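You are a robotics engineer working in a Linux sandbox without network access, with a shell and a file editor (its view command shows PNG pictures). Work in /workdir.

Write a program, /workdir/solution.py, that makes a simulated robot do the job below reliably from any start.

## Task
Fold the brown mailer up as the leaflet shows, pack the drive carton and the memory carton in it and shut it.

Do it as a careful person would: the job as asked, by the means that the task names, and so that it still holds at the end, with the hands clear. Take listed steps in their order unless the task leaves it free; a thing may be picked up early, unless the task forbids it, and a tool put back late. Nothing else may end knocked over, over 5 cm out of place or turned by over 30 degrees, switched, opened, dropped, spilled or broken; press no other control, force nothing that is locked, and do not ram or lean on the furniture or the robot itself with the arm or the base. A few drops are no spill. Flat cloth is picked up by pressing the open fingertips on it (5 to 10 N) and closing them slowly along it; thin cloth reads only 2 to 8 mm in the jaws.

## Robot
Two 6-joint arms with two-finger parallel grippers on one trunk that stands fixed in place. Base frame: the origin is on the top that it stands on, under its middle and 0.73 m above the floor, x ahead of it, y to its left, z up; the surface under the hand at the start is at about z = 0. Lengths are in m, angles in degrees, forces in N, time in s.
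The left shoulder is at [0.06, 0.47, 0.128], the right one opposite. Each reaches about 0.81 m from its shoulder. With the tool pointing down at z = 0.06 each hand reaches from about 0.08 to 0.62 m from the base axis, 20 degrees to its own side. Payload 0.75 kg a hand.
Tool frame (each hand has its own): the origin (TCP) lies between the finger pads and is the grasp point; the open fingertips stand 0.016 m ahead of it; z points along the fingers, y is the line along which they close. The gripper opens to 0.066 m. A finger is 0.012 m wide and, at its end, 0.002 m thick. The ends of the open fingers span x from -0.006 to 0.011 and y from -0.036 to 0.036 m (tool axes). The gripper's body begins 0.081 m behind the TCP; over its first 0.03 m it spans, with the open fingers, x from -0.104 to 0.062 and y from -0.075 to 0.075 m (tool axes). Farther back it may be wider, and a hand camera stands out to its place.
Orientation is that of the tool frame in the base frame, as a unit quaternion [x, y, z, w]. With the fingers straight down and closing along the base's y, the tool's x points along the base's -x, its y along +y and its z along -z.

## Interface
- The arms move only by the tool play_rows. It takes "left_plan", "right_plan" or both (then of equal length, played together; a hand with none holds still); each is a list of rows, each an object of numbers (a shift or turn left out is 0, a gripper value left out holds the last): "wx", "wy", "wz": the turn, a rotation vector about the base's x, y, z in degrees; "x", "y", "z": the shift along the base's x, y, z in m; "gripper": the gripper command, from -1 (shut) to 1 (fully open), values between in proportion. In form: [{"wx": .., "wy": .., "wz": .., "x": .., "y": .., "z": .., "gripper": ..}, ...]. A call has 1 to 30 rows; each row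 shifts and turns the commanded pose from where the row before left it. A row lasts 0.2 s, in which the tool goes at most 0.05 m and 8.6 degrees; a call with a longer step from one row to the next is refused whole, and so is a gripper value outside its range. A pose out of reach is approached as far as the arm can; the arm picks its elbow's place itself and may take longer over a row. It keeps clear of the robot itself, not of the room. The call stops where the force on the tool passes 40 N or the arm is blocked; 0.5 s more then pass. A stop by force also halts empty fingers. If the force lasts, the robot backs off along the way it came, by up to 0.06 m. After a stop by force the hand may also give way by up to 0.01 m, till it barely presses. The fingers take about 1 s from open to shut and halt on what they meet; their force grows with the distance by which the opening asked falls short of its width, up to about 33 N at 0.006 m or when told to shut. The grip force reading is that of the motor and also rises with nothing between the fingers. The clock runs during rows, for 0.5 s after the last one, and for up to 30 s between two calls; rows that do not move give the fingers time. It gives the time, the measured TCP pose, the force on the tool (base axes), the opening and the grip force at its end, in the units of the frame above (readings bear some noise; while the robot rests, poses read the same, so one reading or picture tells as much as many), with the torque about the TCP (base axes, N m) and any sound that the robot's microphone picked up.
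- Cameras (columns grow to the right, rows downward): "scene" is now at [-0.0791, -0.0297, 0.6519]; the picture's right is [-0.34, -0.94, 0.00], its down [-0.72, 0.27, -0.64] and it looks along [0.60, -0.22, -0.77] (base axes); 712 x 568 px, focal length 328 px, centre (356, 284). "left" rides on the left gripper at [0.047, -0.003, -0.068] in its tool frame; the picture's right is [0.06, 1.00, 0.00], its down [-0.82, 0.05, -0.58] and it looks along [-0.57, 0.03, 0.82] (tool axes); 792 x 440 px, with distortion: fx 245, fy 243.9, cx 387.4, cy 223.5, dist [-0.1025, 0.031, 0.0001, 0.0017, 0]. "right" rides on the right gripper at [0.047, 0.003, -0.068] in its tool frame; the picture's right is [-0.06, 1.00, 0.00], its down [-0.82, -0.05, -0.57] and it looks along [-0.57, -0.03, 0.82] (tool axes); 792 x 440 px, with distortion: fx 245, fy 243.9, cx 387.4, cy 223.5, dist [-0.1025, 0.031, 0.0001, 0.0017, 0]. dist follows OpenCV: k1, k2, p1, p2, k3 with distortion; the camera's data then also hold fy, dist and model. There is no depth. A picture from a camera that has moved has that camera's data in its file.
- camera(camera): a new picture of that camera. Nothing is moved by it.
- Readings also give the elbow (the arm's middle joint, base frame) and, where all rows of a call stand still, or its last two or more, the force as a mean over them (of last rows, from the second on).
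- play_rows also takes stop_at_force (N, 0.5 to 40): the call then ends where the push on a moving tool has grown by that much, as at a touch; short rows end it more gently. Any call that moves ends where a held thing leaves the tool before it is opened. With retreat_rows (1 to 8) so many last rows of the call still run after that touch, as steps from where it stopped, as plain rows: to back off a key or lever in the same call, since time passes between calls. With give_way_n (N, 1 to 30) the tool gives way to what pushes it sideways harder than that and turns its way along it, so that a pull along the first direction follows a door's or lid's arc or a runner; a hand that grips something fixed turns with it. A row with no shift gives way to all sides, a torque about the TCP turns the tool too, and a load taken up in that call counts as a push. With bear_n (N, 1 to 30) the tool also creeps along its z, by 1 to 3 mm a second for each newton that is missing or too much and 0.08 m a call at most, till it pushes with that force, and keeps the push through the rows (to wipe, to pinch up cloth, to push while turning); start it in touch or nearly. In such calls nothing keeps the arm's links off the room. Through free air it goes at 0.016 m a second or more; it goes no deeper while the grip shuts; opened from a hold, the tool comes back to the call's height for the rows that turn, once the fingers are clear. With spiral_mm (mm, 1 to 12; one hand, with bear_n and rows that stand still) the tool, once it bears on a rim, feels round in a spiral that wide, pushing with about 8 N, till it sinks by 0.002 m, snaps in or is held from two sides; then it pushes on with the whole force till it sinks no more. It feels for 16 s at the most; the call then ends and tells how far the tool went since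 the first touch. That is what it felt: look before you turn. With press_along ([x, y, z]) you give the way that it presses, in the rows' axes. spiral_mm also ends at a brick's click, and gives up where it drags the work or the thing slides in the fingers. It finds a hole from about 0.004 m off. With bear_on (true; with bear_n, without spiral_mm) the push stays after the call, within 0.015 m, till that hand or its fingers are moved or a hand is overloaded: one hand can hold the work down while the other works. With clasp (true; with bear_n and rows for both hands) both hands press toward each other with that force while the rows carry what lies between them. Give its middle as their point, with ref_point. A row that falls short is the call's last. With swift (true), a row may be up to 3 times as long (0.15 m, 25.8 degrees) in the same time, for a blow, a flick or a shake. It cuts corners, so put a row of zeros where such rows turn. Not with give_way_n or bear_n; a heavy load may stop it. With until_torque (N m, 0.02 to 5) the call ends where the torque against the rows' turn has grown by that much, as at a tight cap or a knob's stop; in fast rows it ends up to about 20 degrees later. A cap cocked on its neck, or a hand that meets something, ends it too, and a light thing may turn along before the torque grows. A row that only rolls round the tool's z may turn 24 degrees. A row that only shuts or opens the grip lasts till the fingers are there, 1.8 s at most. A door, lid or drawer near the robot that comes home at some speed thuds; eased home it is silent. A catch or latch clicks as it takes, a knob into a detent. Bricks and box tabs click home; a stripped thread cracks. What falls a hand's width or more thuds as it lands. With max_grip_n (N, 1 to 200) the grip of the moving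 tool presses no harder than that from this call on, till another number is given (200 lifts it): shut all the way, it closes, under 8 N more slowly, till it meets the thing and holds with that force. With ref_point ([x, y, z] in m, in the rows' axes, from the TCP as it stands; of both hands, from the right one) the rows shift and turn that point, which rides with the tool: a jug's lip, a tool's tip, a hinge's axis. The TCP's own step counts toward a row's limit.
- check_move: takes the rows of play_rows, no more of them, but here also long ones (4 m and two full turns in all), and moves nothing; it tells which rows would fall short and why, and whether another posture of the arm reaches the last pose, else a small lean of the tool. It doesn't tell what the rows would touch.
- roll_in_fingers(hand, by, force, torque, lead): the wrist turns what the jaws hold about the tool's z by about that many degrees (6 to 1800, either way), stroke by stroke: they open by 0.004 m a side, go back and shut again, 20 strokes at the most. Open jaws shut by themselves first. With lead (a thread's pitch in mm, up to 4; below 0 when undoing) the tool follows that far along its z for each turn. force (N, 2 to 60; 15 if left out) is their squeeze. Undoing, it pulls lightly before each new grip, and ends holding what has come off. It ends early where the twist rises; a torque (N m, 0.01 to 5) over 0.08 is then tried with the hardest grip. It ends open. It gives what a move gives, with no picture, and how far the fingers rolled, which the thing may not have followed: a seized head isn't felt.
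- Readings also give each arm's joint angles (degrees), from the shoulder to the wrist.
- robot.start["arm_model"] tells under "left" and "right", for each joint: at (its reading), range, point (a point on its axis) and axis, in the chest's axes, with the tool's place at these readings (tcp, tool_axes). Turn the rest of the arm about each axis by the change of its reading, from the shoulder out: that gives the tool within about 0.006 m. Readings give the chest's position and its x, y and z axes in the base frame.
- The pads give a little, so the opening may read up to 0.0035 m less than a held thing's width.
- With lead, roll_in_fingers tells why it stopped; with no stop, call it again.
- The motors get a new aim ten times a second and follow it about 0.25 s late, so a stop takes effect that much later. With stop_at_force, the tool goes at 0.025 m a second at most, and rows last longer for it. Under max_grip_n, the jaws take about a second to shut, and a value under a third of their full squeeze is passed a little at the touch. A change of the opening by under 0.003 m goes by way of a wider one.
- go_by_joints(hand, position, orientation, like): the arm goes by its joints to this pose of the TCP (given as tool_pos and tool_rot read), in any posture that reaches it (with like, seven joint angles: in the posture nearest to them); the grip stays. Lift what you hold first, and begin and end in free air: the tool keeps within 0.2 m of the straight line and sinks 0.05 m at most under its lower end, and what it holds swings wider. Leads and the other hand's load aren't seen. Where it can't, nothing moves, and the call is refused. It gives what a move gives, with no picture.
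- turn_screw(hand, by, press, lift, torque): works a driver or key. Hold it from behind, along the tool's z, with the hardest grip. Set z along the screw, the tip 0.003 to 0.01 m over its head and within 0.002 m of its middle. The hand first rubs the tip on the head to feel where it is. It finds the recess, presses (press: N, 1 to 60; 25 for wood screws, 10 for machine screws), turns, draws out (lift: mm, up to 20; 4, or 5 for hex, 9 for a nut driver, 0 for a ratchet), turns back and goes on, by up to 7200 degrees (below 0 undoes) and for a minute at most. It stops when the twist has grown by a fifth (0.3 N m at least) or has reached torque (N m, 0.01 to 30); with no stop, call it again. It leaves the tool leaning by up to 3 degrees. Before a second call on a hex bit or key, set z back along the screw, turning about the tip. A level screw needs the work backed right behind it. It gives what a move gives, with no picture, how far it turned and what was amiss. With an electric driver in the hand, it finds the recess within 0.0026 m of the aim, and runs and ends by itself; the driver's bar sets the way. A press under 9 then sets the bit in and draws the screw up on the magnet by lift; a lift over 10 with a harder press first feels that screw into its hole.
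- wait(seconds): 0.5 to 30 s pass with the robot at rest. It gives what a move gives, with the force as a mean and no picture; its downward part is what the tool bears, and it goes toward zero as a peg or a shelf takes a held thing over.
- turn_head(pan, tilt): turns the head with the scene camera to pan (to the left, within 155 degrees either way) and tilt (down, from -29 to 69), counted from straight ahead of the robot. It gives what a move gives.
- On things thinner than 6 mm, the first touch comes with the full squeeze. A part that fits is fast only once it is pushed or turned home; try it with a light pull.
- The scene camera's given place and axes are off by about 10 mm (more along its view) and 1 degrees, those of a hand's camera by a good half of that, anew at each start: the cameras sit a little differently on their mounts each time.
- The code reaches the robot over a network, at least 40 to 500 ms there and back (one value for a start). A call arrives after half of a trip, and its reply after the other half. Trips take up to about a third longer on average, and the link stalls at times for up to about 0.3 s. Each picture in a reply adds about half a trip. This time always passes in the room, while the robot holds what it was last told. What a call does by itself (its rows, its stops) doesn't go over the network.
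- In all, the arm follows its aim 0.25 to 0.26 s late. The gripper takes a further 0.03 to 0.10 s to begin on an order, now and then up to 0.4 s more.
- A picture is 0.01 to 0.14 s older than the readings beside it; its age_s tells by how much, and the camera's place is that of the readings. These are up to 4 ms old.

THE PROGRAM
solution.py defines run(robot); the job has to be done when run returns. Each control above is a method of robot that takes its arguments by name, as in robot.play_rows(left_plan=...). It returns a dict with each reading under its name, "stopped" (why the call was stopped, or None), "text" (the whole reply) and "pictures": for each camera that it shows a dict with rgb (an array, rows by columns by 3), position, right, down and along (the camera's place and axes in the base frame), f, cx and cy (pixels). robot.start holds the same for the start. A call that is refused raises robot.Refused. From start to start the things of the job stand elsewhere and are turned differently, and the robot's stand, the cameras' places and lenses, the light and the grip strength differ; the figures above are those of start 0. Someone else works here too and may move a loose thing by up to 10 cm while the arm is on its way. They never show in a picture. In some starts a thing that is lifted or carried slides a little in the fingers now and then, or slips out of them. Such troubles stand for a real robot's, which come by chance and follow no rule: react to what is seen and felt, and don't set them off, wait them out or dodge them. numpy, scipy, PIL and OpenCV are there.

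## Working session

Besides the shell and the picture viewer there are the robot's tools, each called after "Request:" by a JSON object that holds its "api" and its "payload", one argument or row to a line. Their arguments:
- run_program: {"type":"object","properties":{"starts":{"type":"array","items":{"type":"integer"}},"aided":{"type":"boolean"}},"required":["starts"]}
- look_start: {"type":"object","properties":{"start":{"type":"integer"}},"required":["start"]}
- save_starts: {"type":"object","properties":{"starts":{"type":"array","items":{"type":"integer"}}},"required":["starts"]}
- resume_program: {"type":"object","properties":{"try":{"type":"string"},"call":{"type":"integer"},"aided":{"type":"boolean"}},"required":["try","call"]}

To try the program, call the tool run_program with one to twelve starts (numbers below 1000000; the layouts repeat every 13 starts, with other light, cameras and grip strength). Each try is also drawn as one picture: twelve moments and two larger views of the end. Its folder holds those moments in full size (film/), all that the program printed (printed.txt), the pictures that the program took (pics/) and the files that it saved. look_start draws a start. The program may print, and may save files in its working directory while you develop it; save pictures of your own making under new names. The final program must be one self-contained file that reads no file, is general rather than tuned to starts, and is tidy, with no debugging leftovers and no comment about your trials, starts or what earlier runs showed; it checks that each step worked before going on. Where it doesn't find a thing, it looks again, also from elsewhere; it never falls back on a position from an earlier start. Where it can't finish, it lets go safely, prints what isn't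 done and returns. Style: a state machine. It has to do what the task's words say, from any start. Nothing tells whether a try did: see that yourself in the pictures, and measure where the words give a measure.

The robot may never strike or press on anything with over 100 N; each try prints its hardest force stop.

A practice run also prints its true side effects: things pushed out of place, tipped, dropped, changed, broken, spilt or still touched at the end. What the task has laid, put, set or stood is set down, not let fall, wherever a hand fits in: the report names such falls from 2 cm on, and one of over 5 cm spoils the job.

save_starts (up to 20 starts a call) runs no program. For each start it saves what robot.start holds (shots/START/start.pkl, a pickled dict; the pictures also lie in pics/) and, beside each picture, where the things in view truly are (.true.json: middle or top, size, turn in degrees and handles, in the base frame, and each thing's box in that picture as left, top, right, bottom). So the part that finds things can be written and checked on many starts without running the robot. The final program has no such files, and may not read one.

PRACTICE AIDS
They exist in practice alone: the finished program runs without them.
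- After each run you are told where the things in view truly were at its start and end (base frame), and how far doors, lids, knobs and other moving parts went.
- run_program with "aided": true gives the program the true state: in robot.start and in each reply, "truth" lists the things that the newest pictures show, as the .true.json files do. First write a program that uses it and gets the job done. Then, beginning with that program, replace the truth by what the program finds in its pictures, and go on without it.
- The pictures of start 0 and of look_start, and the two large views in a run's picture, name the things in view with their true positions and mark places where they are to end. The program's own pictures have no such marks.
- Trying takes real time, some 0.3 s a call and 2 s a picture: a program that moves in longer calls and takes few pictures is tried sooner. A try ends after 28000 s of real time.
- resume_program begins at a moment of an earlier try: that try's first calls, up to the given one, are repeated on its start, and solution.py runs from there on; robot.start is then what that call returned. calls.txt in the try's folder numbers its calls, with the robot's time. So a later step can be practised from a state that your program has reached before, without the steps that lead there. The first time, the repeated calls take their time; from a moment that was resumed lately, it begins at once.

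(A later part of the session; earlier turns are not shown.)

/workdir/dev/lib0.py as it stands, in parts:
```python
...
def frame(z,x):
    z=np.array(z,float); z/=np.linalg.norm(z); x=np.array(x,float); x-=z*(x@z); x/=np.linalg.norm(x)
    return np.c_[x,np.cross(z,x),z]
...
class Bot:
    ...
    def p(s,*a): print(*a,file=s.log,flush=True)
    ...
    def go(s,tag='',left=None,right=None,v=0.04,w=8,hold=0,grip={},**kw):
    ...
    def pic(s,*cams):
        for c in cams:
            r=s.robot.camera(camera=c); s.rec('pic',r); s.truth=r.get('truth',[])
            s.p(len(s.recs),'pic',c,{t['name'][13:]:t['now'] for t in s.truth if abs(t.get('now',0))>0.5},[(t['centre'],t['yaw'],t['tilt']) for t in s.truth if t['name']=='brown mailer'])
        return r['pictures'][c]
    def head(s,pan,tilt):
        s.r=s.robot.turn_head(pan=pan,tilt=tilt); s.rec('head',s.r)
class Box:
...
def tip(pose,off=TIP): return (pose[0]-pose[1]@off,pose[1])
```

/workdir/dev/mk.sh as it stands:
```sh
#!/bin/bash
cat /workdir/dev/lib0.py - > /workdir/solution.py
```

```bash
cd /workdir; d=$(ls -d runs/* | tail -1); cat $d/log.txt; dev/m.py - 4 0.8 r:150,0,650,350 s:130,80,630,430
```

```text
[[-1.     -0.      0.    ]
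 [-0.      0.8192 -0.5736]
 [ 0.     -0.5736 -0.8192]] [[-1.      0.      0.    ]
 [ 0.      0.7071  0.7071]
 [-0.      0.7071 -0.7071]]
2 a left pos [0.3301 0.0154 0.0679] err mm [-4.1  4.6 -5.2] deg [ 1.1 -0.1  0.4] F [-8.2, 11.9, 2.8] op 0.0001  
2 a right pos [ 0.3015 -0.2392  0.1004] err mm [ 1.  -0.8  5. ] deg [-0.4 -0.5 -0.3] F [3.1, -0.9, 8.5] op 0.0661  
3 a left pos [0.3344 0.0077 0.0214] err mm [ 0.2 -3.1 20.3] deg [-1.4 -1.   0.4] F [-6.4, 10.4, 21.0] op 0.0001  
3 a right pos [ 0.3013 -0.2377  0.049 ] err mm [0.8 0.7 3.6] deg [-0.2 -0.6 -0.4] F [5.1, -0.9, 6.6] op 0.0661  
4 pic right {} [([0.334, -0.003, 0.002], 82.0, 0)]
5 dn right pos [ 0.301  -0.238   0.0358] err mm [0.5 0.4 6.4] deg [ 0.  -0.5 -0.6] F [-0.6, -3.3, 14.2] op 0.0652  
6 pic right {} [([0.334, -0.003, 0.002], 82.0, 0)]
7 in right pos [ 0.3021 -0.2368  0.036 ] err mm [ -2.8 -31.1   6.6] deg [ 0.  -0.2 -1.4] F [-0.5, 0.8, 3.1] op 0.0653 stopped in row 4 (right hand): the force on the tool passed its limit at 44 N (the readings are from after the stop); the commanded pose is now the measured one 
8 pic right {} [([0.334, -0.003, 0.002], 82.0, 0)]
9 up right pos [ 0.3008 -0.2061  0.0482] err mm [-4.4 -2.4 -7.2] deg [-0.5  0.9 -0. ] F [-3.1, -4.4, -6.1] op 0.0663  
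10 pic right {} [([0.334, -0.003, 0.002], 82.0, 0)]
11 pic scene {} [([0.334, -0.003, 0.002], 82.0, 0)]
12 arc right pos [ 0.3052 -0.1786  0.0636] err mm [-3.8 -2.7 -6. ] deg [-0.6  0.7 -0.1] F [-3.6, -4.8, -3.7] op 0.0663  
13 pic scene {} [([0.334, -0.003, 0.002], 82.0, 0)]
14 arc right pos [ 0.3101 -0.1629  0.0864] err mm [ -1.2  -4.2 -13.2] deg [-1.2  1.  -0.2] F [-1.3, -1.0, -10.3] op 0.0663  
15 pic scene {} [([0.334, -0.003, 0.002], 82.0, 0)]
16 arc right pos [ 0.3152 -0.1355  0.1131] err mm [ 0.3 -3.2 -8.9] deg [-0.9  0.4 -0.3] F [-5.3, -4.2, -6.7] op 0.0663  
17 pic scene {} [([0.334, -0.003, 0.002], 82.0, 0)]
18 arc right pos [ 0.3185 -0.1022  0.1314] err mm [-0.7 -2.2 -2.4] deg [-0.5  0.1  0.1] F [-9.9, -11.6, -0.6] op 0.0663  
19 pic scene {} [([0.334, -0.003, 0.002], 82.0, 0)]
20 arc right pos [ 0.3221 -0.069   0.1307] err mm [-1.8 -3.4 -3.1] deg [-0.5  0.1  0.1] F [-9.0, -11.9, -0.4] op 0.0663  
21 pic scene {} [([0.334, -0.003, 0.002], 82.0, 0)]
22 arc right pos [ 0.3294 -0.0373  0.1196] err mm [ 1.1 -4.1 -2.4] deg [-0.5 -0.1 -0.1] F [-10.9, -18.5, 2.4] op 0.0658  
23 pic scene {} [([0.336, -0.002, 0.002], 83.0, 0)]
24 away right pos [ 0.3033 -0.2304  0.1825] err mm [ 2.1  3.  -2.9] deg [-0.2  0.2 -0.3] F [13.3, 8.3, 0.2] op 0.066  
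25 pic scene {} [([0.336, -0.002, 0.002], 83.0, 0)]
26 pic right {} [([0.336, -0.002, 0.002], 83.0, 0)]
27 pic scene {} [([0.336, -0.002, 0.002], 83.0, 0)]
(1600, 1120)
```

View /workdir/pics/a.png

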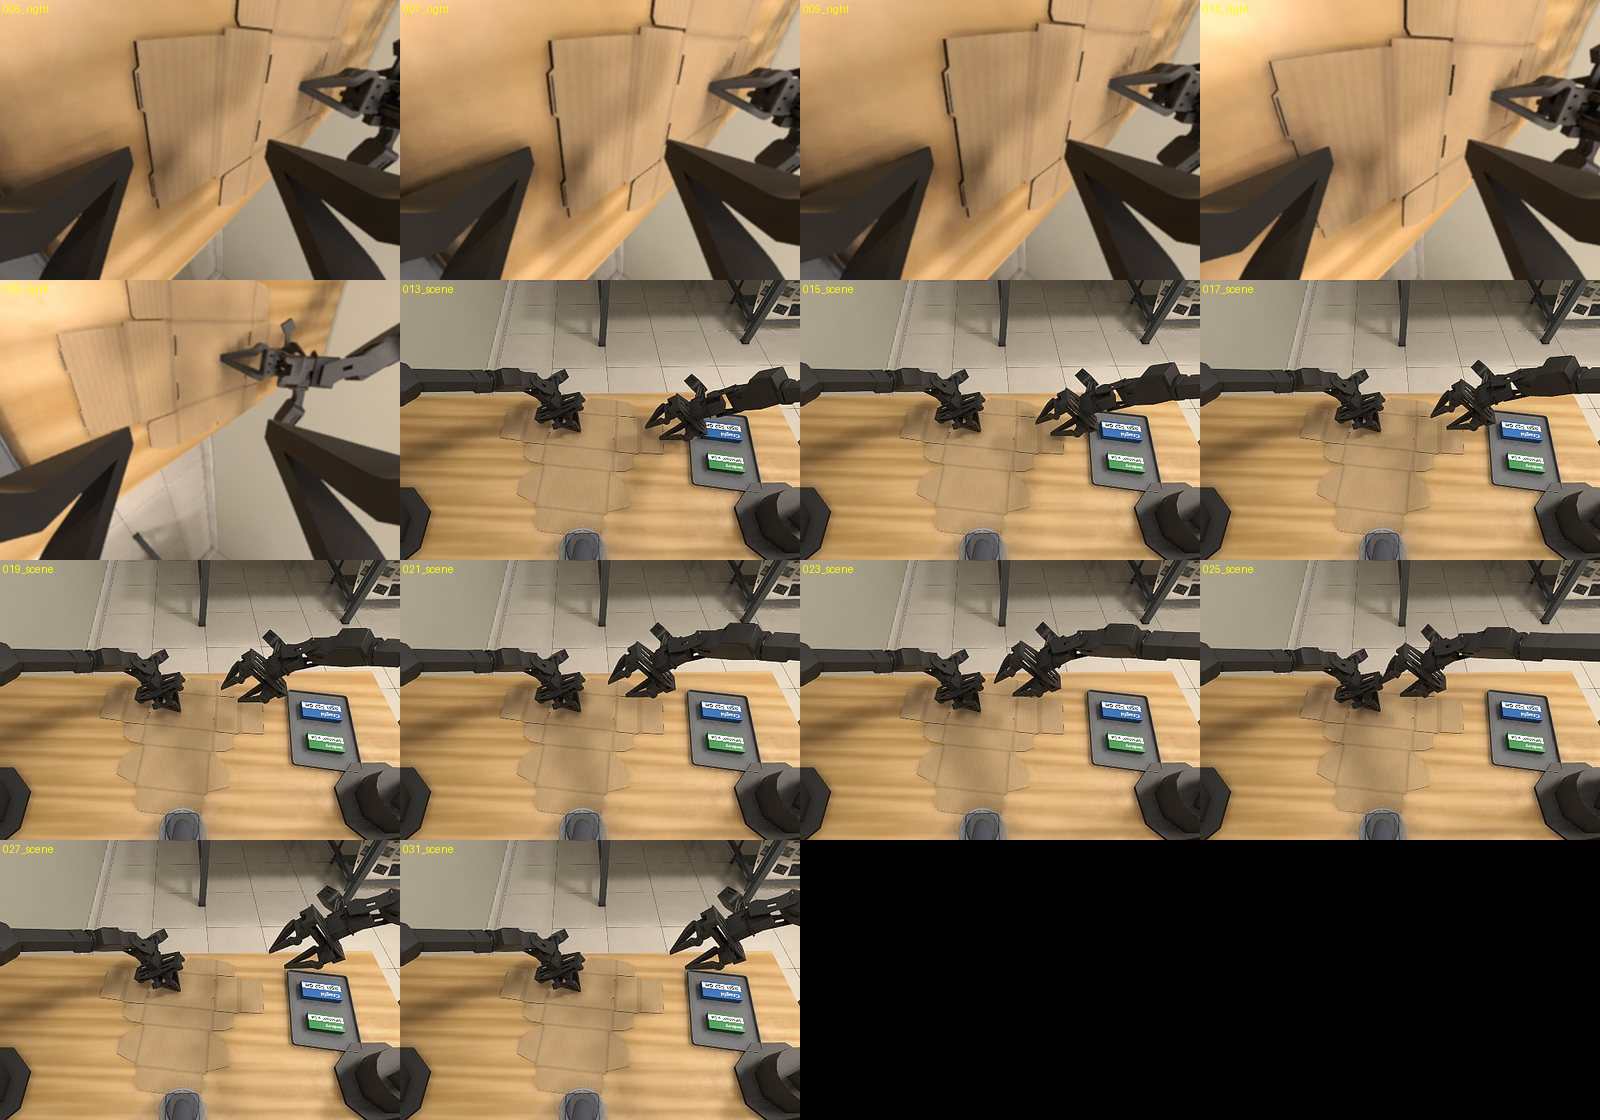

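```bash
cd /workdir/dev; cat >> lib0.py <<'EOF'
def lean(az,el,roll='y'):
    a,e=np.radians([az,el]); z=np.array([np.cos(a)*np.cos(e),np.sin(a)*np.cos(e),-np.sin(e)]); side=np.array([-np.sin(a),np.cos(a),0])
    return {'y':frame(z,side),'-y':frame(z,-side),'x':frame(z,np.cross(side,z)),'-x':frame(z,-np.cross(side,z))}[roll]
def lowtip(R,half=0.034):
    low=np.array([0.002,half,0.016])
    return low*[1,-1,1] if (R@low)[2]>(R@(low*[1,-1,1]))[2] else low
def cs(a): return np.cos(np.radians(a)),np.sin(np.radians(a))
EOF
./mk.sh <<'EOF'
def run(robot):
    b=Bot(robot); B=Box(0.331,0.002,-7.7)
    b.head(0,60)
    RL=lean(-90,55,'-y'); RR=lean(90,50,'y'); low=lowtip(RR)
    b.go('a',left=tip(B(0,0.03,0.06,RL)),right=tip(B(0,-0.245,0.06,RR),low),grip={'left':-1})
    b.go('a',left=tip(B(0,0.03,-0.006,RL)),right=tip(B(0,-0.245,-0.005,RR),low),v=0.015)
    b.pic('right')
    b.go('in',left=tip(B(0,-0.005,-0.003,RL)),v=0.005,hold=2)
    b.pic('right')
    for a,r in [(5,0.138),(10,0.136),(20,0.133)]:
        c,s=cs(a)
        b.go('up',right=tip(B(0,-0.108-r*c,r*s,RR),low),v=0.005,hold=1)
        b.pic('right')
    b.pic('scene')
EOF
cat > lg.sh <<'EOF'
#!/bin/bash
d=$(ls -d /workdir/runs/* | tail -1); cat $d/log.txt | sed 's/  */ /g; s/(the readings are from after the stop); the commanded pose is now the measured one//'; grep -A12 Traceback $d/printed.txt
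EOF
chmod +x lg.sh
```

```text
(no output)
```

Request:
{"api": "run_program", "payload": {
  "starts": [8],
  "aided": true
}}

```text
start 8: the program ran to its end; ended at 15 s after 13 calls; force stops 0; side effects: mailer is still touched; picture: runs/007_start8/film.png
truly, at the start (base frame, m): brown mailer middle [0.331, 0.002, 0.002], turned 82.0 degrees; drive carton middle [0.315, -0.391, 0.013], turned 81.0 degrees; brown mailer inside top [0.327, 0.003, 0.003], turned 82.0 degrees; memory carton middle [0.216, -0.375, 0.013], turned 81.0 degrees; order tray middle [0.266, -0.383, 0.006], turned 81.0 degrees; brown mailer right inner wall middle [0.357, 0.2, 0.002], turned to 0.0 degrees (shut 90.0, open 0.0); brown mailer left inner wall middle [0.304, -0.195, 0.002], turned to 0.0 degrees (shut 90.0, open 0.0); brown mailer left wall top middle [0.309, -0.161, 0.002], turned to 0.0 degrees (shut 90.0, open 0.0); brown mailer right wall top middle [0.353, 0.166, 0.002], turned to 0.0 degrees (shut 90.0, open 0.0); brown mailer left outer wall middle [0.313, -0.127, 0.002], turned to -0.0 degrees (shut 90.0, open 0.0); brown mailer right outer wall middle [0.348, 0.131, 0.002], turned to -0.0 degrees (shut 90.0, open 0.0); brown mailer left front ear middle [0.403, -0.13, 0.002], turned to -0.0 degrees (shut 90.0, open 0.0); brown mailer right front ear middle [0.435, 0.11, 0.002], turned to -0.0 degrees (shut 90.0, open 0.0); brown mailer right back ear middle [0.259, 0.134, 0.002], turned to 0.0 degrees (shut 90.0, open 0.0); brown mailer left back ear middle [0.226, -0.106, 0.002], turned to 0.0 degrees (shut 90.0, open 0.0)
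truly, at the end (base frame, m): brown mailer middle [0.334, -0.013, 0.002], turned 82.0 degrees; drive carton middle [0.315, -0.391, 0.013], turned 81.0 degrees; brown mailer inside top [0.33, -0.012, 0.003], turned 82.0 degrees; memory carton middle [0.216, -0.375, 0.013], turned 81.0 degrees; brown mailer left inner wall middle [0.308, -0.21, 0.002], turned to 0.0 degrees (shut 90.0, open 0.0); brown mailer left wall top middle [0.313, -0.176, 0.002], turned to 0.0 degrees (shut 90.0, open 0.0); brown mailer front wall middle [0.424, -0.025, 0.002], turned to 0.1 degrees (shut 90.0, open 0.0); brown mailer back wall middle [0.244, -0.001, 0.002], turned to 0.0 degrees (shut 90.0, open 0.0); brown mailer left outer wall middle [0.317, -0.142, 0.002], turned to 0.0 degrees (shut 90.0, open 0.0); brown mailer right outer wall middle [0.351, 0.116, 0.002], turned to 0.1 degrees (shut 90.0, open 0.0); brown mailer right front ear middle [0.438, 0.096, 0.002], turned to 0.0 degrees (shut 90.0, open 0.0); brown mailer right back ear middle [0.262, 0.119, 0.002], turned to 0.0 degrees (shut 90.0, open 0.0); brown mailer left back ear middle [0.23, -0.121, 0.002], turned to 0.0 degrees (shut 90.0, open 0.0); brown mailer right wall top middle [0.356, 0.15, 0.002], turned to -0.0 degrees (shut 90.0, open 0.0); brown mailer left front ear middle [0.407, -0.145, 0.002], turned to -0.0 degrees (shut 90.0, open 0.0); brown mailer right inner wall middle [0.36, 0.184, 0.002], turned to -0.0 degrees (shut 90.0, open 0.0)
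truly, parts that move: brown mailer right inner wall turns from 90 (shut) to 0 (open) degrees: 0 at the start, 0 to 0 on the way, -0 at the end; brown mailer left inner wall turns from 90 (shut) to 0 (open) degrees: 0 at the start, 0 to 0 on the way, 0 at the end; brown mailer left wall top turns from 90 (shut) to 0 (open) degrees: 0 at the start, 0 to 0 on the way, 0 at the end; brown mailer right wall top turns from 90 (shut) to 0 (open) degrees: 0 at the start, 0 to 0 on the way, -0 at the end; brown mailer left outer wall turns from 90 (shut) to 0 (open) degrees: -0 at the start, -0 to -0 on the way, 0 at the end; brown mailer right outer wall turns from 90 (shut) to 0 (open) degrees: -0 at the start, -0 to 0.1 on the way, 0.1 at the end; brown mailer left front ear turns from 90 (shut) to 0 (open) degrees: -0 at the start, -0 to -0 on the way, -0 at the end; brown mailer right front ear turns from 90 (shut) to 0 (open) degrees: -0 at the start, -0 to -0 on the way, 0 at the end
```

```bash
cd /workdir; dev/lg.sh; dev/m.py - 3 0.8 r:150,0,650,350 s:130,80,630,430
```

```text
2 a left pos [0.3336 0.045 0.0702] err mm [-4.6 4.4 -2.9] deg [ 1. -0.2 0.5] F [-8.4, 10.4, 2.5] op 0.0001 
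2 a right pos [ 0.3026 -0.2261 0.0991] err mm [ 0.3 -0.7 5. ] deg [-0.3 -0.6 -0.1] F [3.0, -0.1, 8.3] op 0.0661 
3 a left pos [0.3383 0.037 0.0208] err mm [ 0.1 -3.6 13.7] deg [-0.9 -1.1 0.5] F [0.4, 0.7, 14.3] op 0.0001 
3 a right pos [ 0.3026 -0.2249 0.0352] err mm [0.3 0.5 6.1] deg [ 0.2 -0.6 -0.3] F [1.6, -7.5, 15.9] op 0.066 
4 pic right {} [([0.333, -0.001, 0.002], 82.0, 0)]
5 in left pos [0.3408 0.0122 0.022 ] err mm [ 7.3 6.3 11.9] deg [-0.6 -1.3 1.6] F [-7.0, 16.9, 11.5] op 0.0001 
6 pic right {} [([0.335, -0.011, 0.002], 83.0, 0)]
7 up right pos [ 0.2963 -0.2289 0.0378] err mm [-5.9 -3. -8.3] deg [-1.2 1.2 -0.3] F [-0.3, 1.0, -9.7] op 0.066 
8 pic right {} [([0.334, -0.012, 0.002], 83.0, 0)]
9 up right pos [ 0.2972 -0.2266 0.049 ] err mm [-5.5 -4.2 -8.7] deg [-1.3 1.3 -0.5] F [-2.4, -1.5, -11.2] op 0.066 
10 pic right {} [([0.334, -0.013, 0.002], 83.0, 0)]
11 up right pos [ 0.299 -0.2169 0.0705] err mm [-4.9 -3.4 -9.1] deg [-1.4 1.4 -0.5] F [-0.8, -0.3, -10.8] op 0.066 
12 pic right {} [([0.334, -0.013, 0.002], 82.0, 0)]
13 pic scene {} [([0.334, -0.013, 0.002], 82.0, 0)]
(1200, 560)
```

View /workdir/pics/a.png

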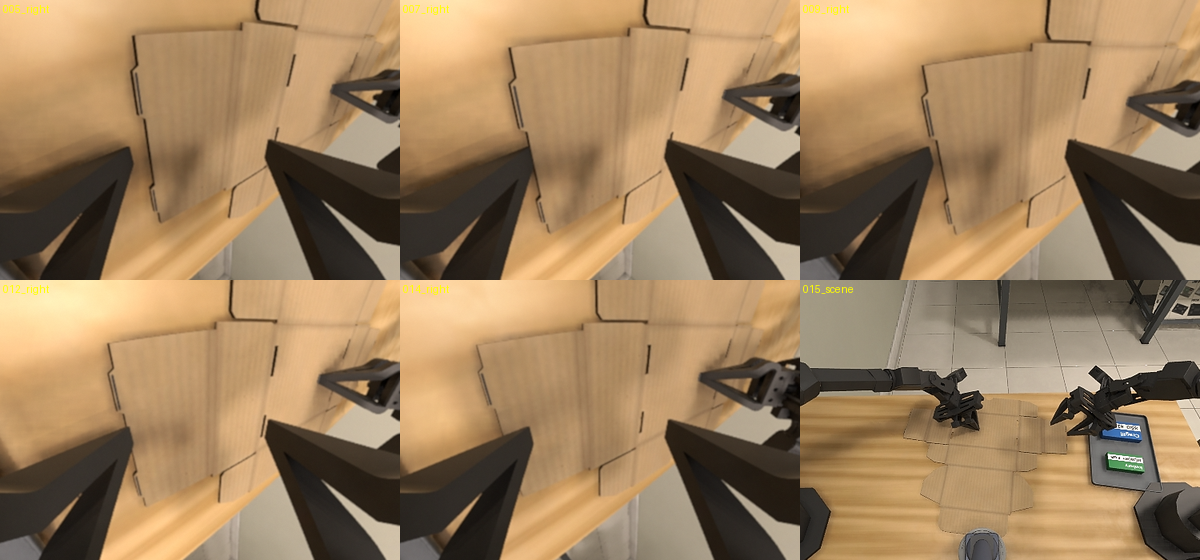

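```bash
cd /workdir/dev; ./mk.sh <<'EOF'
def run(robot):
    import os
    b=Bot(robot); B=Box(0.331,0.002,-7.7)
    b.p(os.getcwd(),os.path.exists('/workdir/dev/lib0.py'))
    b.head(0,60)
    RL=lean(-90,55,'-y'); RR=lean(90,50,'y'); low=lowtip(RR)
    b.go('a',left=tip(B(0,0.03,0.06,RL)),right=tip(B(0,-0.245,0.06,RR),low),grip={'left':-1})
    b.go('a',left=tip(B(0,0.03,-0.006,RL)),right=tip(B(0,-0.245,-0.005,RR),low),v=0.015)
    b.go('in',left=tip(B(0,0.005,-0.003,RL)),v=0.005,hold=2)
    b.go('in',left=tip(B(0,0.012,-0.012,RL)),v=0.005)
    b.pic('right')
    for y,z in [(-0.236,0.003),(-0.233,0.010),(-0.231,0.017),(-0.230,0.025),(-0.226,0.04)]:
        b.go('up',right=tip(B(0,y,z,RR),low),v=0.003,hold=1)
        b.pic('right')
    b.pic('scene')
EOF
```

```text
(no output)
```

Request:
{"api": "run_program", "payload": {
  "starts": [8],
  "aided": true
}}

```text
start 8: the program ran to its end; ended at 20 s after 17 calls; force stops 0; side effects: mailer is still touched; picture: runs/008_start8/film.png
truly, at the start (base frame, m): brown mailer middle [0.331, 0.002, 0.002], turned 82.0 degrees; drive carton middle [0.315, -0.391, 0.013], turned 81.0 degrees; brown mailer inside top [0.327, 0.003, 0.003], turned 82.0 degrees; memory carton middle [0.216, -0.375, 0.013], turned 81.0 degrees; order tray middle [0.266, -0.383, 0.006], turned 81.0 degrees; brown mailer right inner wall middle [0.357, 0.2, 0.002], turned to 0.0 degrees (shut 90.0, open 0.0); brown mailer left inner wall middle [0.304, -0.195, 0.002], turned to 0.0 degrees (shut 90.0, open 0.0); brown mailer left wall top middle [0.309, -0.161, 0.002], turned to 0.0 degrees (shut 90.0, open 0.0); brown mailer right wall top middle [0.353, 0.166, 0.002], turned to 0.0 degrees (shut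 90.0, open 0.0); brown mailer left outer wall middle [0.313, -0.127, 0.002], turned to -0.0 degrees (shut 90.0, open 0.0); brown mailer right outer wall middle [0.348, 0.131, 0.002], turned to -0.0 degrees (shut 90.0, open 0.0); brown mailer left front ear middle [0.403, -0.13, 0.002], turned to -0.0 degrees (shut 90.0, open 0.0); brown mailer right front ear middle [0.435, 0.11, 0.002], turned to -0.0 degrees (shut 90.0, open 0.0); brown mailer right back ear middle [0.259, 0.134, 0.002], turned to 0.0 degrees (shut 90.0, open 0.0); brown mailer left back ear middle [0.226, -0.106, 0.002], turned to 0.0 degrees (shut 90.0, open 0.0)
truly, at the end (base frame, m): brown mailer middle [0.334, -0.012, 0.002], turned 82.0 degrees; drive carton middle [0.315, -0.391, 0.013], turned 81.0 degrees; brown mailer inside top [0.33, -0.011, 0.003], turned 82.0 degrees; memory carton middle [0.216, -0.375, 0.013], turned 81.0 degrees; brown mailer left inner wall middle [0.308, -0.209, 0.003], turned to 1.1 degrees (shut 90.0, open 0.0); brown mailer left wall top middle [0.313, -0.175, 0.002], turned to 1.0 degrees (shut 90.0, open 0.0); brown mailer left outer wall middle [0.317, -0.141, 0.002], turned to 0.0 degrees (shut 90.0, open 0.0); brown mailer front wall middle [0.424, -0.024, 0.002], turned to 0.1 degrees (shut 90.0, open 0.0); brown mailer right outer wall middle [0.351, 0.117, 0.002], turned to 0.1 degrees (shut 90.0, open 0.0); brown mailer back wall middle [0.244, 0.0, 0.002], turned to 0.0 degrees (shut 90.0, open 0.0); brown mailer right front ear middle [0.439, 0.097, 0.002], turned to 0.0 degrees (shut 90.0, open 0.0); brown mailer right back ear middle [0.262, 0.12, 0.002], turned to 0.0 degrees (shut 90.0, open 0.0); brown mailer left back ear middle [0.23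, -0.12, 0.002], turned to 0.1 degrees (shut 90.0, open 0.0); brown mailer right wall top middle [0.356, 0.152, 0.002], turned to -0.0 degrees (shut 90.0, open 0.0); brown mailer left front ear middle [0.407, -0.144, 0.002], turned to 0.0 degrees (shut 90.0, open 0.0); brown mailer right inner wall middle [0.36, 0.186, 0.002], turned to -0.0 degrees (shut 90.0, open 0.0)
truly, parts that move: brown mailer right inner wall turns from 90 (shut) to 0 (open) degrees: 0 at the start, 0 to 0 on the way, -0 at the end; brown mailer left inner wall turns from 90 (shut) to 0 (open) degrees: 0 at the start, 0 to 1.1 on the way, 1.1 at the end; brown mailer left wall top turns from 90 (shut) to 0 (open) degrees: 0 at the start, 0 to 1 on the way, 1 at the end; brown mailer right wall top turns from 90 (shut) to 0 (open) degrees: 0 at the start, 0 to 0 on the way, -0 at the end; brown mailer left outer wall turns from 90 (shut) to 0 (open) degrees: -0 at the start, -0 to 0.8 on the way, 0 at the end; brown mailer right outer wall turns from 90 (shut) to 0 (open) degrees: -0 at the start, -0 to 0.1 on the way, 0.1 at the end; brown mailer left front ear turns from 90 (shut) to 0 (open) degrees: -0 at the start, -0 to -0 on the way, 0 at the end; brown mailer right front ear turns from 90 (shut) to 0 (open) degrees: -0 at the start, -0 to -0 on the way, 0 at the end
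```

```bash
cd /workdir; dev/lg.sh; dev/m.py - 3 1 r:200,50,550,300
```

```text
/workdir/runs/008_start8 True
2 a left pos [0.3337 0.0454 0.0703] err mm [-4.5 4.8 -2.8] deg [ 1.2 -0.1 0.4] F [-8.3, 10.4, 2.6] op 0.0001 
2 a right pos [ 0.3029 -0.2262 0.0989] err mm [ 0.6 -0.8 4.8] deg [-0.4 -0.5 -0.2] F [3.0, -0.1, 8.3] op 0.0661 
3 a left pos [0.3387 0.0369 0.0208] err mm [ 0.5 -3.7 13.7] deg [-0.8 -1. 0.5] F [1.0, 1.6, 15.7] op 0.0001 
3 a right pos [ 0.3024 -0.2253 0.0351] err mm [0.1 0.1 6. ] deg [ 0.2 -0.7 -0.5] F [0.7, -7.2, 16.0] op 0.0657 
4 in left pos [0.3406 0.02 0.0217] err mm [ 5.7 4.2 11.6] deg [-0.3 -1. 1.4] F [-6.9, 16.5, 14.0] op 0.0001 
5 in left pos [0.3407 0.0196 0.0213] err mm [ 4.9 -3.1 20.2] deg [-1.4 -1.4 1.1] F [6.2, -2.1, 19.2] op 0.0001 
6 pic right {} [([0.334, -0.012, 0.002], 82.0, 0)]
7 up right pos [ 0.3015 -0.224 0.0351] err mm [-2. -7.5 -2. ] deg [-0.7 0.4 -1.3] F [-3.5, -14.4, 3.7] op 0.066 
8 pic right {} [([0.334, -0.012, 0.002], 82.0, 0)]
9 up right pos [ 0.2995 -0.2229 0.035 ] err mm [-4.4 -9.4 -9.1] deg [-1.6 1.1 -1. ] F [-2.8, -11.7, -6.0] op 0.066 
10 pic right {} [([0.334, -0.012, 0.002], 82.0, 0)]
11 up right pos [ 0.2995 -0.2223 0.0366] err mm [ -4.6 -10.7 -14.5] deg [-2.2 1.4 -0.9] F [-3.0, -10.2, -11.2] op 0.066 
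12 pic right {'left outer wall': 0.8} [([0.334, -0.012, 0.002], 82.0, 0)]
13 up right pos [ 0.2996 -0.2155 0.0493] err mm [-4.7 -4.9 -9.8] deg [-1.4 1.1 -0.5] F [-1.5, -1.0, -9.6] op 0.066 
14 pic right {'left inner wall': 1.1, 'left wall top': 1.0} [([0.334, -0.012, 0.002], 82.0, 0)]
15 up right pos [ 0.3004 -0.2101 0.0638] err mm [ -4.4 -3.5 -10.3] deg [-1.4 1.2 -0.6] F [-1.7, -1.0, -9.8] op 0.066 
16 pic right {'left inner wall': 1.1, 'left wall top': 1.0} [([0.334, -0.012, 0.002], 82.0, 0)]
17 pic scene {'left inner wall': 1.1, 'left wall top': 1.0} [([0.334, -0.012, 0.002], 82.0, 0)]
(1050, 500)
```

View /workdir/pics/a.png

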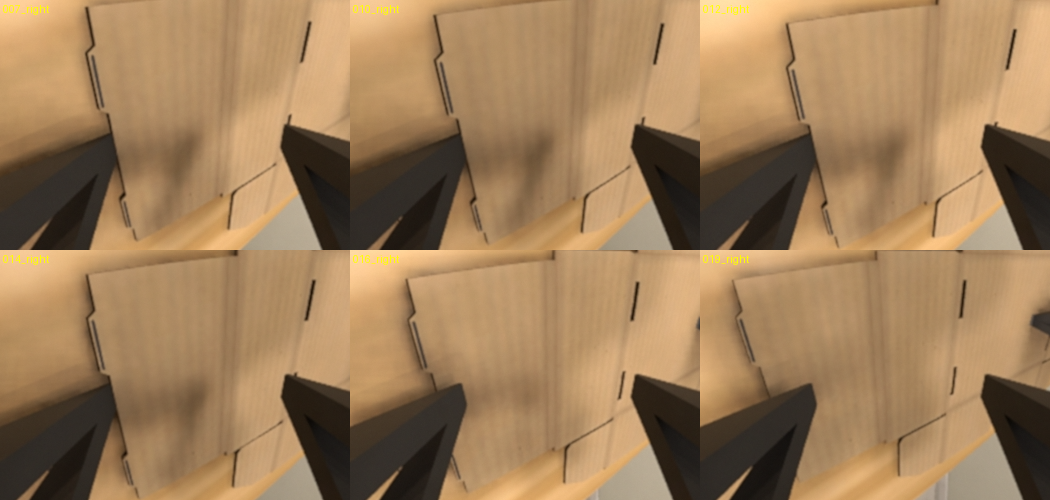

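```bash
cd /workdir/dev; ./mk.sh <<'EOF'
def run(robot):
    b=Bot(robot); B=Box(0.331,0.002,-7.7)
    b.head(0,60)
    RL=lean(-90,55,'-y'); RR=lean(90,50,'y'); low=lowtip(RR)
    T=lambda y,z: tip(B(0,y,z,RR),low)
    b.go('a',left=tip(B(0,0.05,0.06,RL)),right=T(-0.245,0.06),grip={'left':-1})
    b.go('a',left=tip(B(0,0.05,-0.006,RL)),right=T(-0.245,-0.005),v=0.015)
    b.go('in',left=tip(B(0,0.025,-0.003,RL)),v=0.005,hold=2)
    b.go('in',left=tip(B(0,0.032,-0.012,RL)),v=0.005)
    b.go('up',right=[T(-0.234,0.006),T(-0.227,0.035)],v=0.015)
    b.pic('right')
    b.go('up',right=[T(-0.25,0.03),T(-0.247,-0.003)],v=0.015)
    b.pic('right')
    b.go('up',right=[T(-0.232,0.006),T(-0.215,0.012),T(-0.205,0.04)],v=0.01)
    b.pic('right')
    b.pic('scene')
    for a in [30,60,90,120]:
        c,s=cs(a)
        b.go('arc',right=T(-0.11-0.055*c,0.055*s+0.005),v=0.01,hold=2)
        b.pic('scene')
        b.go('arc',right=T(-0.11-0.055*c-0.04*s,0.055*s+0.005-0.02*c),v=0.01,hold=2)
        b.pic('scene')
    robot.wait(seconds=20)
    b.pic('scene')
EOF
```

```text
(no output)
```

Request:
{"api": "run_program", "payload": {
  "starts": [8],
  "aided": true
}}

```text
start 8: the program ran to its end; ended at 55 s after 30 calls; force stops 0; side effects: mailer is still touched; mailer left side is still touched; picture: runs/009_start8/film.png
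truly, at the start (base frame, m): brown mailer middle [0.331, 0.002, 0.002], turned 82.0 degrees; drive carton middle [0.315, -0.391, 0.013], turned 81.0 degrees; brown mailer inside top [0.327, 0.003, 0.003], turned 82.0 degrees; memory carton middle [0.216, -0.375, 0.013], turned 81.0 degrees; order tray middle [0.266, -0.383, 0.006], turned 81.0 degrees; brown mailer right inner wall middle [0.357, 0.2, 0.002], turned to 0.0 degrees (shut 90.0, open 0.0); brown mailer left inner wall middle [0.304, -0.195, 0.002], turned to 0.0 degrees (shut 90.0, open 0.0); brown mailer left wall top middle [0.309, -0.161, 0.002], turned to 0.0 degrees (shut 90.0, open 0.0); brown mailer right wall top middle [0.353, 0.166, 0.002], turned to 0.0 degrees (shut 90.0, open 0.0); brown mailer left outer wall middle [0.313, -0.127, 0.002], turned to -0.0 degrees (shut 90.0, open 0.0); brown mailer right outer wall middle [0.348, 0.131, 0.002], turned to -0.0 degrees (shut 90.0, open 0.0); brown mailer left front ear middle [0.403, -0.13, 0.002], turned to -0.0 degrees (shut 90.0, open 0.0); brown mailer right front ear middle [0.435, 0.11, 0.002], turned to -0.0 degrees (shut 90.0, open 0.0); brown mailer right back ear middle [0.259, 0.134, 0.002], turned to 0.0 degrees (shut 90.0, open 0.0); brown mailer left back ear middle [0.226, -0.106, 0.002], turned to 0.0 degrees (shut 90.0, open 0.0)
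truly, at the end (base frame, m): brown mailer middle [0.335, -0.011, 0.002], turned 83.0 degrees; drive carton middle [0.315, -0.391, 0.013], turned 81.0 degrees; brown mailer inside top [0.331, -0.011, 0.003], turned 83.0 degrees; memory carton middle [0.216, -0.375, 0.013], turned 81.0 degrees; brown mailer left wall top middle [0.323, -0.118, 0.067], turned to -1.2 degrees (shut 90.0, open 0.0); brown mailer left inner wall middle [0.322, -0.124, 0.101], turned to -1.2 degrees (shut 90.0, open 0.0); brown mailer left outer wall middle [0.323, -0.113, 0.033], turned to 82.3 degrees (shut 90.0, open 0.0); brown mailer right outer wall middle [0.35, 0.118, 0.002], turned to 0.1 degrees (shut 90.0, open 0.0); brown mailer front wall middle [0.425, -0.022, 0.002], turned to 0.1 degrees (shut 90.0, open 0.0); brown mailer back wall middle [0.245, -0.001, 0.002], turned to 0.0 degrees (shut 90.0, open 0.0); brown mailer right front ear middle [0.438, 0.099, 0.002], turned to 0.0 degrees (shut 90.0, open 0.0); brown mailer right wall top middle [0.354, 0.153, 0.002], turned to -0.0 degrees (shut 90.0, open 0.0); brown mailer right back ear middle [0.261, 0.119, 0.002], turned to 0.0 degrees (shut 90.0, open 0.0); brown mailer left back ear middle [0.233, -0.121, 0.002], turned to 0.3 degrees (shut 90.0, open 0.0); brown mailer left front ear middle [0.41, -0.142, 0.002], turned to 0.0 degrees (shut 90.0, open 0.0); brown mailer right inner wall middle [0.358, 0.187, 0.002], turned to -0.0 degrees (shut 90.0, open 0.0)
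truly, parts that move: brown mailer right inner wall turns from 90 (shut) to 0 (open) degrees: 0 at the start, 0 to 0 on the way, -0 at the end; brown mailer left inner wall turns from 90 (shut) to 0 (open) degrees: 0 at the start, -6.1 to 7.8 on the way, -1.2 at the end; brown mailer left wall top turns from 90 (shut) to 0 (open) degrees: 0 at the start, -6.9 to 8.7 on the way, -1.2 at the end; brown mailer right wall top turns from 90 (shut) to 0 (open) degrees: 0 at the start, 0 to 0 on the way, -0 at the end; brown mailer left outer wall turns from 90 (shut) to 0 (open) degrees: -0 at the start, -0 to 117.6 on the way, 82.3 at the end; brown mailer right outer wall turns from 90 (shut) to 0 (open) degrees: -0 at the start, -0 to 0.1 on the way, 0.1 at the end; brown mailer left front ear turns from 90 (shut) to 0 (open) degrees: -0 at the start, -0 to -0 on the way, 0 at the end; brown mailer right front ear turns from 90 (shut) to 0 (open) degrees: -0 at the start, -0 to -0 on the way, 0 at the end
```

```bash
cd /workdir; dev/lg.sh; dev/m.py - 4 1 r:200,50,550,300 s:230,130,580,380
```

```text
2 a left pos [0.3357 0.0658 0.0704] err mm [-5.2 5.4 -2.7] deg [1.1 0.2 0.5] F [-8.5, 9.9, 2.6] op 0.0001 
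2 a right pos [ 0.3028 -0.2261 0.0986] err mm [ 0.5 -0.7 4.5] deg [-0.2 -0.7 -0.3] F [2.9, -0.1, 8.2] op 0.0661 
3 a left pos [0.3411 0.0576 0.0202] err mm [ 0.2 -2.8 13.1] deg [-0.9 -1. 0.6] F [0.8, 3.6, 18.5] op 0.0001 
3 a right pos [ 0.3024 -0.2247 0.0352] err mm [0.1 0.7 6.1] deg [ 0.2 -0.7 -0.5] F [1.9, -6.1, 13.7] op 0.066 
4 in left pos [0.3424 0.0418 0.0209] err mm [ 4.8 6.2 10.8] deg [-0.5 -1. 1.3] F [-5.5, 15.8, 14.2] op 0.0001 
5 in left pos [0.3427 0.0409 0.0204] err mm [ 4.2 -1.6 19.3] deg [-1.5 -1.4 1. ] F [6.2, 2.2, 21.0] op 0.0001 
6 up right pos [ 0.2998 -0.2116 0.0595] err mm [-4.9 -4. -9.6] deg [-1.4 1.3 -0.8] F [-1.2, -0.8, -11.1] op 0.066 
7 pic right {'left inner wall': 1.0, 'left wall top': 1.0} [([0.334, -0.011, 0.002], 82.0, 0)]
8 up right pos [ 0.3017 -0.2267 0.0362] err mm [-0.3 0.7 5.1] deg [ 0.1 -0.6 -0.3] F [4.3, 1.1, 6.6] op 0.066 
9 pic right {'left inner wall': 1.0, 'left wall top': 1.0} [([0.334, -0.011, 0.002], 82.0, 0)]
10 up right pos [ 0.3037 -0.1922 0.0619] err mm [ -3.9 -6.4 -12.2] deg [-1.6 1.4 -0.9] F [-1.9, -2.7, -10.8] op 0.066 
11 pic right {'left inner wall': 7.8, 'left wall top': 8.7, 'left outer wall': 14.2} [([0.334, -0.011, 0.002], 82.0, 0)]
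12 pic scene {'left inner wall': 7.8, 'left wall top': 8.7, 'left outer wall': 14.3} [([0.334, -0.011, 0.002], 82.0, 0)]
13 arc right pos [ 0.3108 -0.1453 0.0643] err mm [-3.2 -6.4 -2.3] deg [-0.9 0.4 -0.6] F [-9.4, -10.7, 2.4] op 0.066 
14 pic scene {'left wall top': 6.9, 'left inner wall': 5.9, 'left outer wall': 32.2} [([0.335, -0.011, 0.002], 83.0, 0)]
15 arc right pos [ 0.3113 -0.1575 0.0534] err mm [0. 1.2 4.1] deg [-0.2 -0.3 -0.2] F [3.3, 2.3, 5.3] op 0.066 
16 pic scene {'left wall top': 5.3, 'left inner wall': 4.7, 'left outer wall': 26.2} [([0.335, -0.011, 0.002], 83.0, 0)]
17 arc right pos [ 0.3137 -0.1249 0.0794] err mm [-3. -6. -7.3] deg [-1.2 0.4 -0.6] F [-9.1, -8.7, -4.6] op 0.066 
18 pic scene {'left wall top': 1.4, 'left inner wall': 1.3, 'left outer wall': 54.2} [([0.335, -0.011, 0.002], 83.0, 0)]
19 arc right pos [ 0.3115 -0.1529 0.068 ] err mm [-0.5 0.3 -8.7] deg [-1.3 0.6 -0.5] F [10.1, 10.9, -5.5] op 0.066 
20 pic scene {'left wall top': 2.2, 'left inner wall': 1.9, 'left outer wall': 35.4} [([0.335, -0.011, 0.002], 83.0, 0)]
21 arc right pos [ 0.3175 -0.0979 0.0903] err mm [-2.9 -6.2 -3.8] deg [-1. 0.4 -0.5] F [-10.3, -12.6, -0.6] op 0.066 
22 pic scene {'left inner wall': 1.0, 'left wall top': 0.9, 'left outer wall': 85.2} [([0.335, -0.011, 0.002], 83.0, 0)]
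23 arc right pos [ 0.3141 -0.1324 0.0842] err mm [-0.9 -1.1 -9.9] deg [-1.3 0.6 -0.5] F [10.8, 11.8, -4.4] op 0.066 
24 pic scene {'left wall top': 0.7, 'left inner wall': 0.8, 'left outer wall': 51.5} [([0.335, -0.011, 0.002], 83.0, 0)]
25 arc right pos [ 0.3201 -0.07 0.0811] err mm [-3.9 -5.6 -5.6] deg [-1.2 0.5 -0.6] F [-10.5, -16.2, 2.5] op 0.066 
26 pic scene {'left inner wall': -6.1, 'left wall top': -6.9, 'left outer wall': 117.6} [([0.335, -0.011, 0.002], 83.0, 0)]
27 arc right pos [ 0.3185 -0.0984 0.0856] err mm [ -0.9 0.3 -11.1] deg [-1.6 0.7 -0.5] F [10.6, 11.6, -4.0] op 0.066 
28 pic scene {'left wall top': -1.2, 'left inner wall': -1.2, 'left outer wall': 83.9} [([0.335, -0.011, 0.002], 83.0, 0)]
29 pic scene {'left wall top': -1.2, 'left inner wall': -1.2, 'left outer wall': 82.3} [([0.335, -0.011, 0.002], 83.0, 0)]
(1400, 1000)
```

View /workdir/pics/a.png

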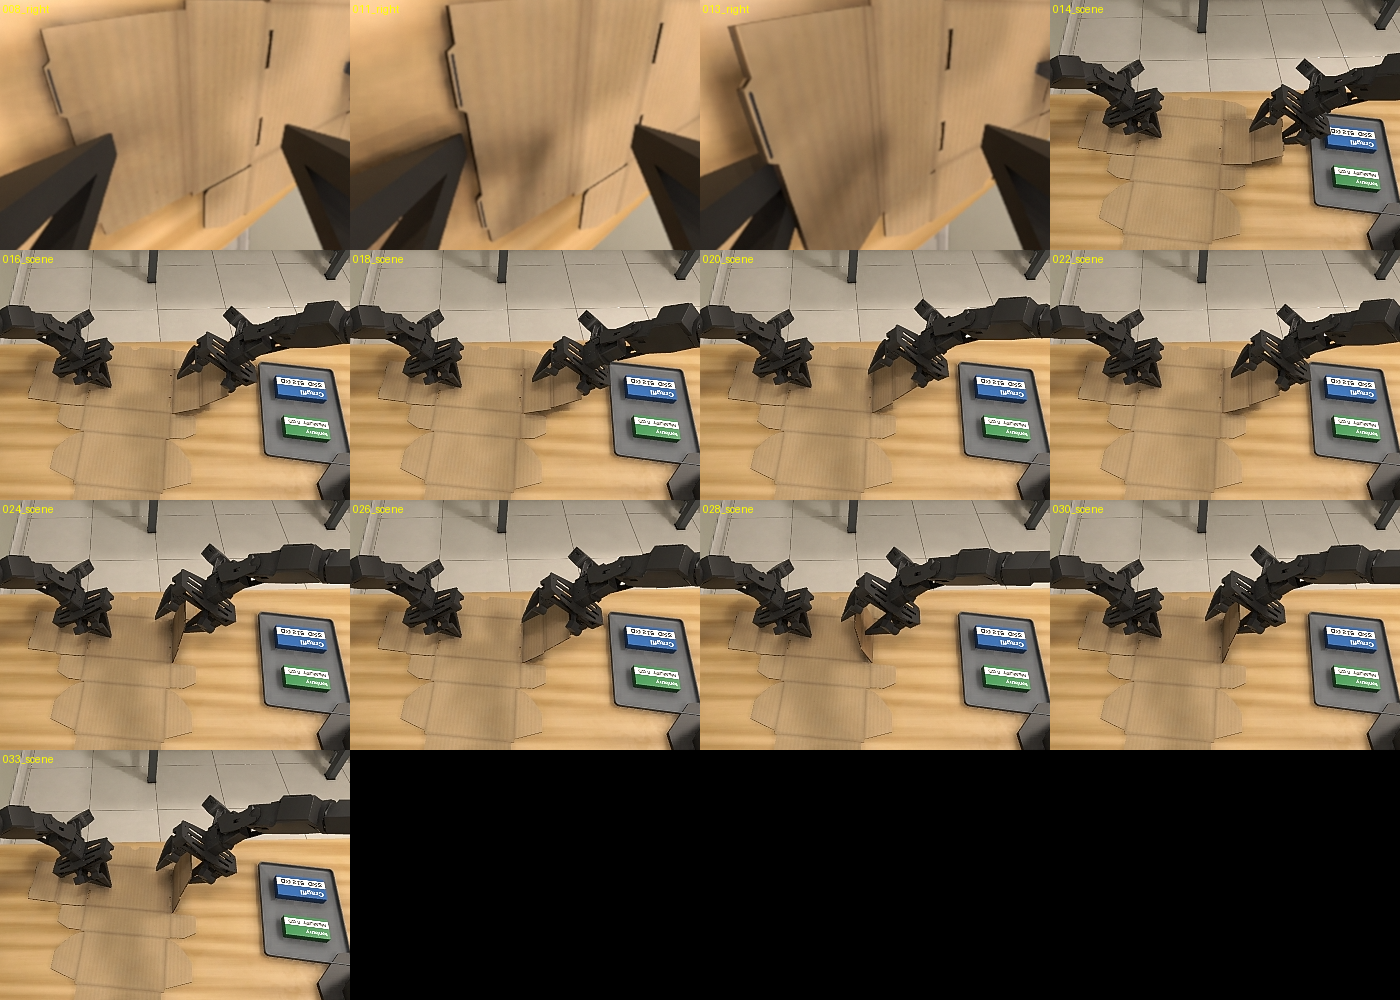

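```bash
cd /workdir/dev; ./mk.sh <<'EOF'
def run(robot):
    b=Bot(robot); B=Box(0.331,0.002,-7.7)
    b.head(0,60)
    RL=lean(-90,55,'-y'); RR=lean(90,50,'y'); low=lowtip(RR)
    T=lambda y,z: tip(B(0,y,z,RR),low)
    b.go('a',left=tip(B(0,0.08,0.06,RL)),right=T(-0.245,0.06),grip={'left':-1})
    b.go('a',left=tip(B(0,0.08,-0.006,RL)),right=T(-0.245,-0.005),v=0.015)
    b.go('in',left=tip(B(0,0.055,-0.003,RL)),v=0.005,hold=2)
    b.go('in',left=tip(B(0,0.062,-0.012,RL)),v=0.005)
    b.go('up',right=[T(-0.234,0.006),T(-0.227,0.035)],v=0.015)
    b.go('up',right=[T(-0.25,0.03),T(-0.247,-0.003)],v=0.015)
    b.go('up',right=[T(-0.232,0.006),T(-0.215,0.012),T(-0.205,0.04)],v=0.01)
    def arc(a,r=0.055):
        c,s=cs(a); return T(-0.11-r*c,r*s+0.005)
    b.go('arc',right=[arc(30),arc(60),arc(90)],v=0.015,hold=2); b.pic('scene')
    b.go('arc',right=[arc(60),arc(30),T(-0.23,0.04),T(-0.25,0.06)],v=0.015,hold=2); b.pic('scene')
    robot.wait(seconds=20); b.pic('scene')
    b.go('arc',right=[T(-0.25,0.02),arc(20),arc(60),arc(90),arc(120)],v=0.015,hold=2); b.pic('scene')
    b.go('arc',right=[arc(90),T(-0.23,0.06)],v=0.015,hold=2); b.pic('scene')
    robot.wait(seconds=20); b.pic('scene')
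    b.go('arc',right=[arc(60),arc(90),arc(120)],v=0.015,hold=2); b.pic('scene')
    robot.wait(seconds=20)
    b.go('arc',right=[arc(90),T(-0.23,0.06)],v=0.015,hold=2); b.pic('scene')
    b.go('arc',right=[arc(60),arc(90),arc(120),arc(150)],v=0.015,hold=2); b.pic('scene')
    b.go('arc',right=[arc(120),arc(90),T(-0.23,0.06)],v=0.015,hold=2); b.pic('scene')
    robot.wait(seconds=30); b.pic('scene')
    robot.wait(seconds=30); b.pic('scene')
EOF
sed -i 's/^d=.*/d=$(ls -d \/workdir\/runs\/* | tail -1); cat $d\/log.txt | grep -E "${1:-.}" | sed "s\/  *\/ \/g; s\/(the readings are from after the stop); the commanded pose is now the measured one\/\/"; grep -A12 Traceback $d\/printed.txt/' lg.sh
```

```text
(no output)
```

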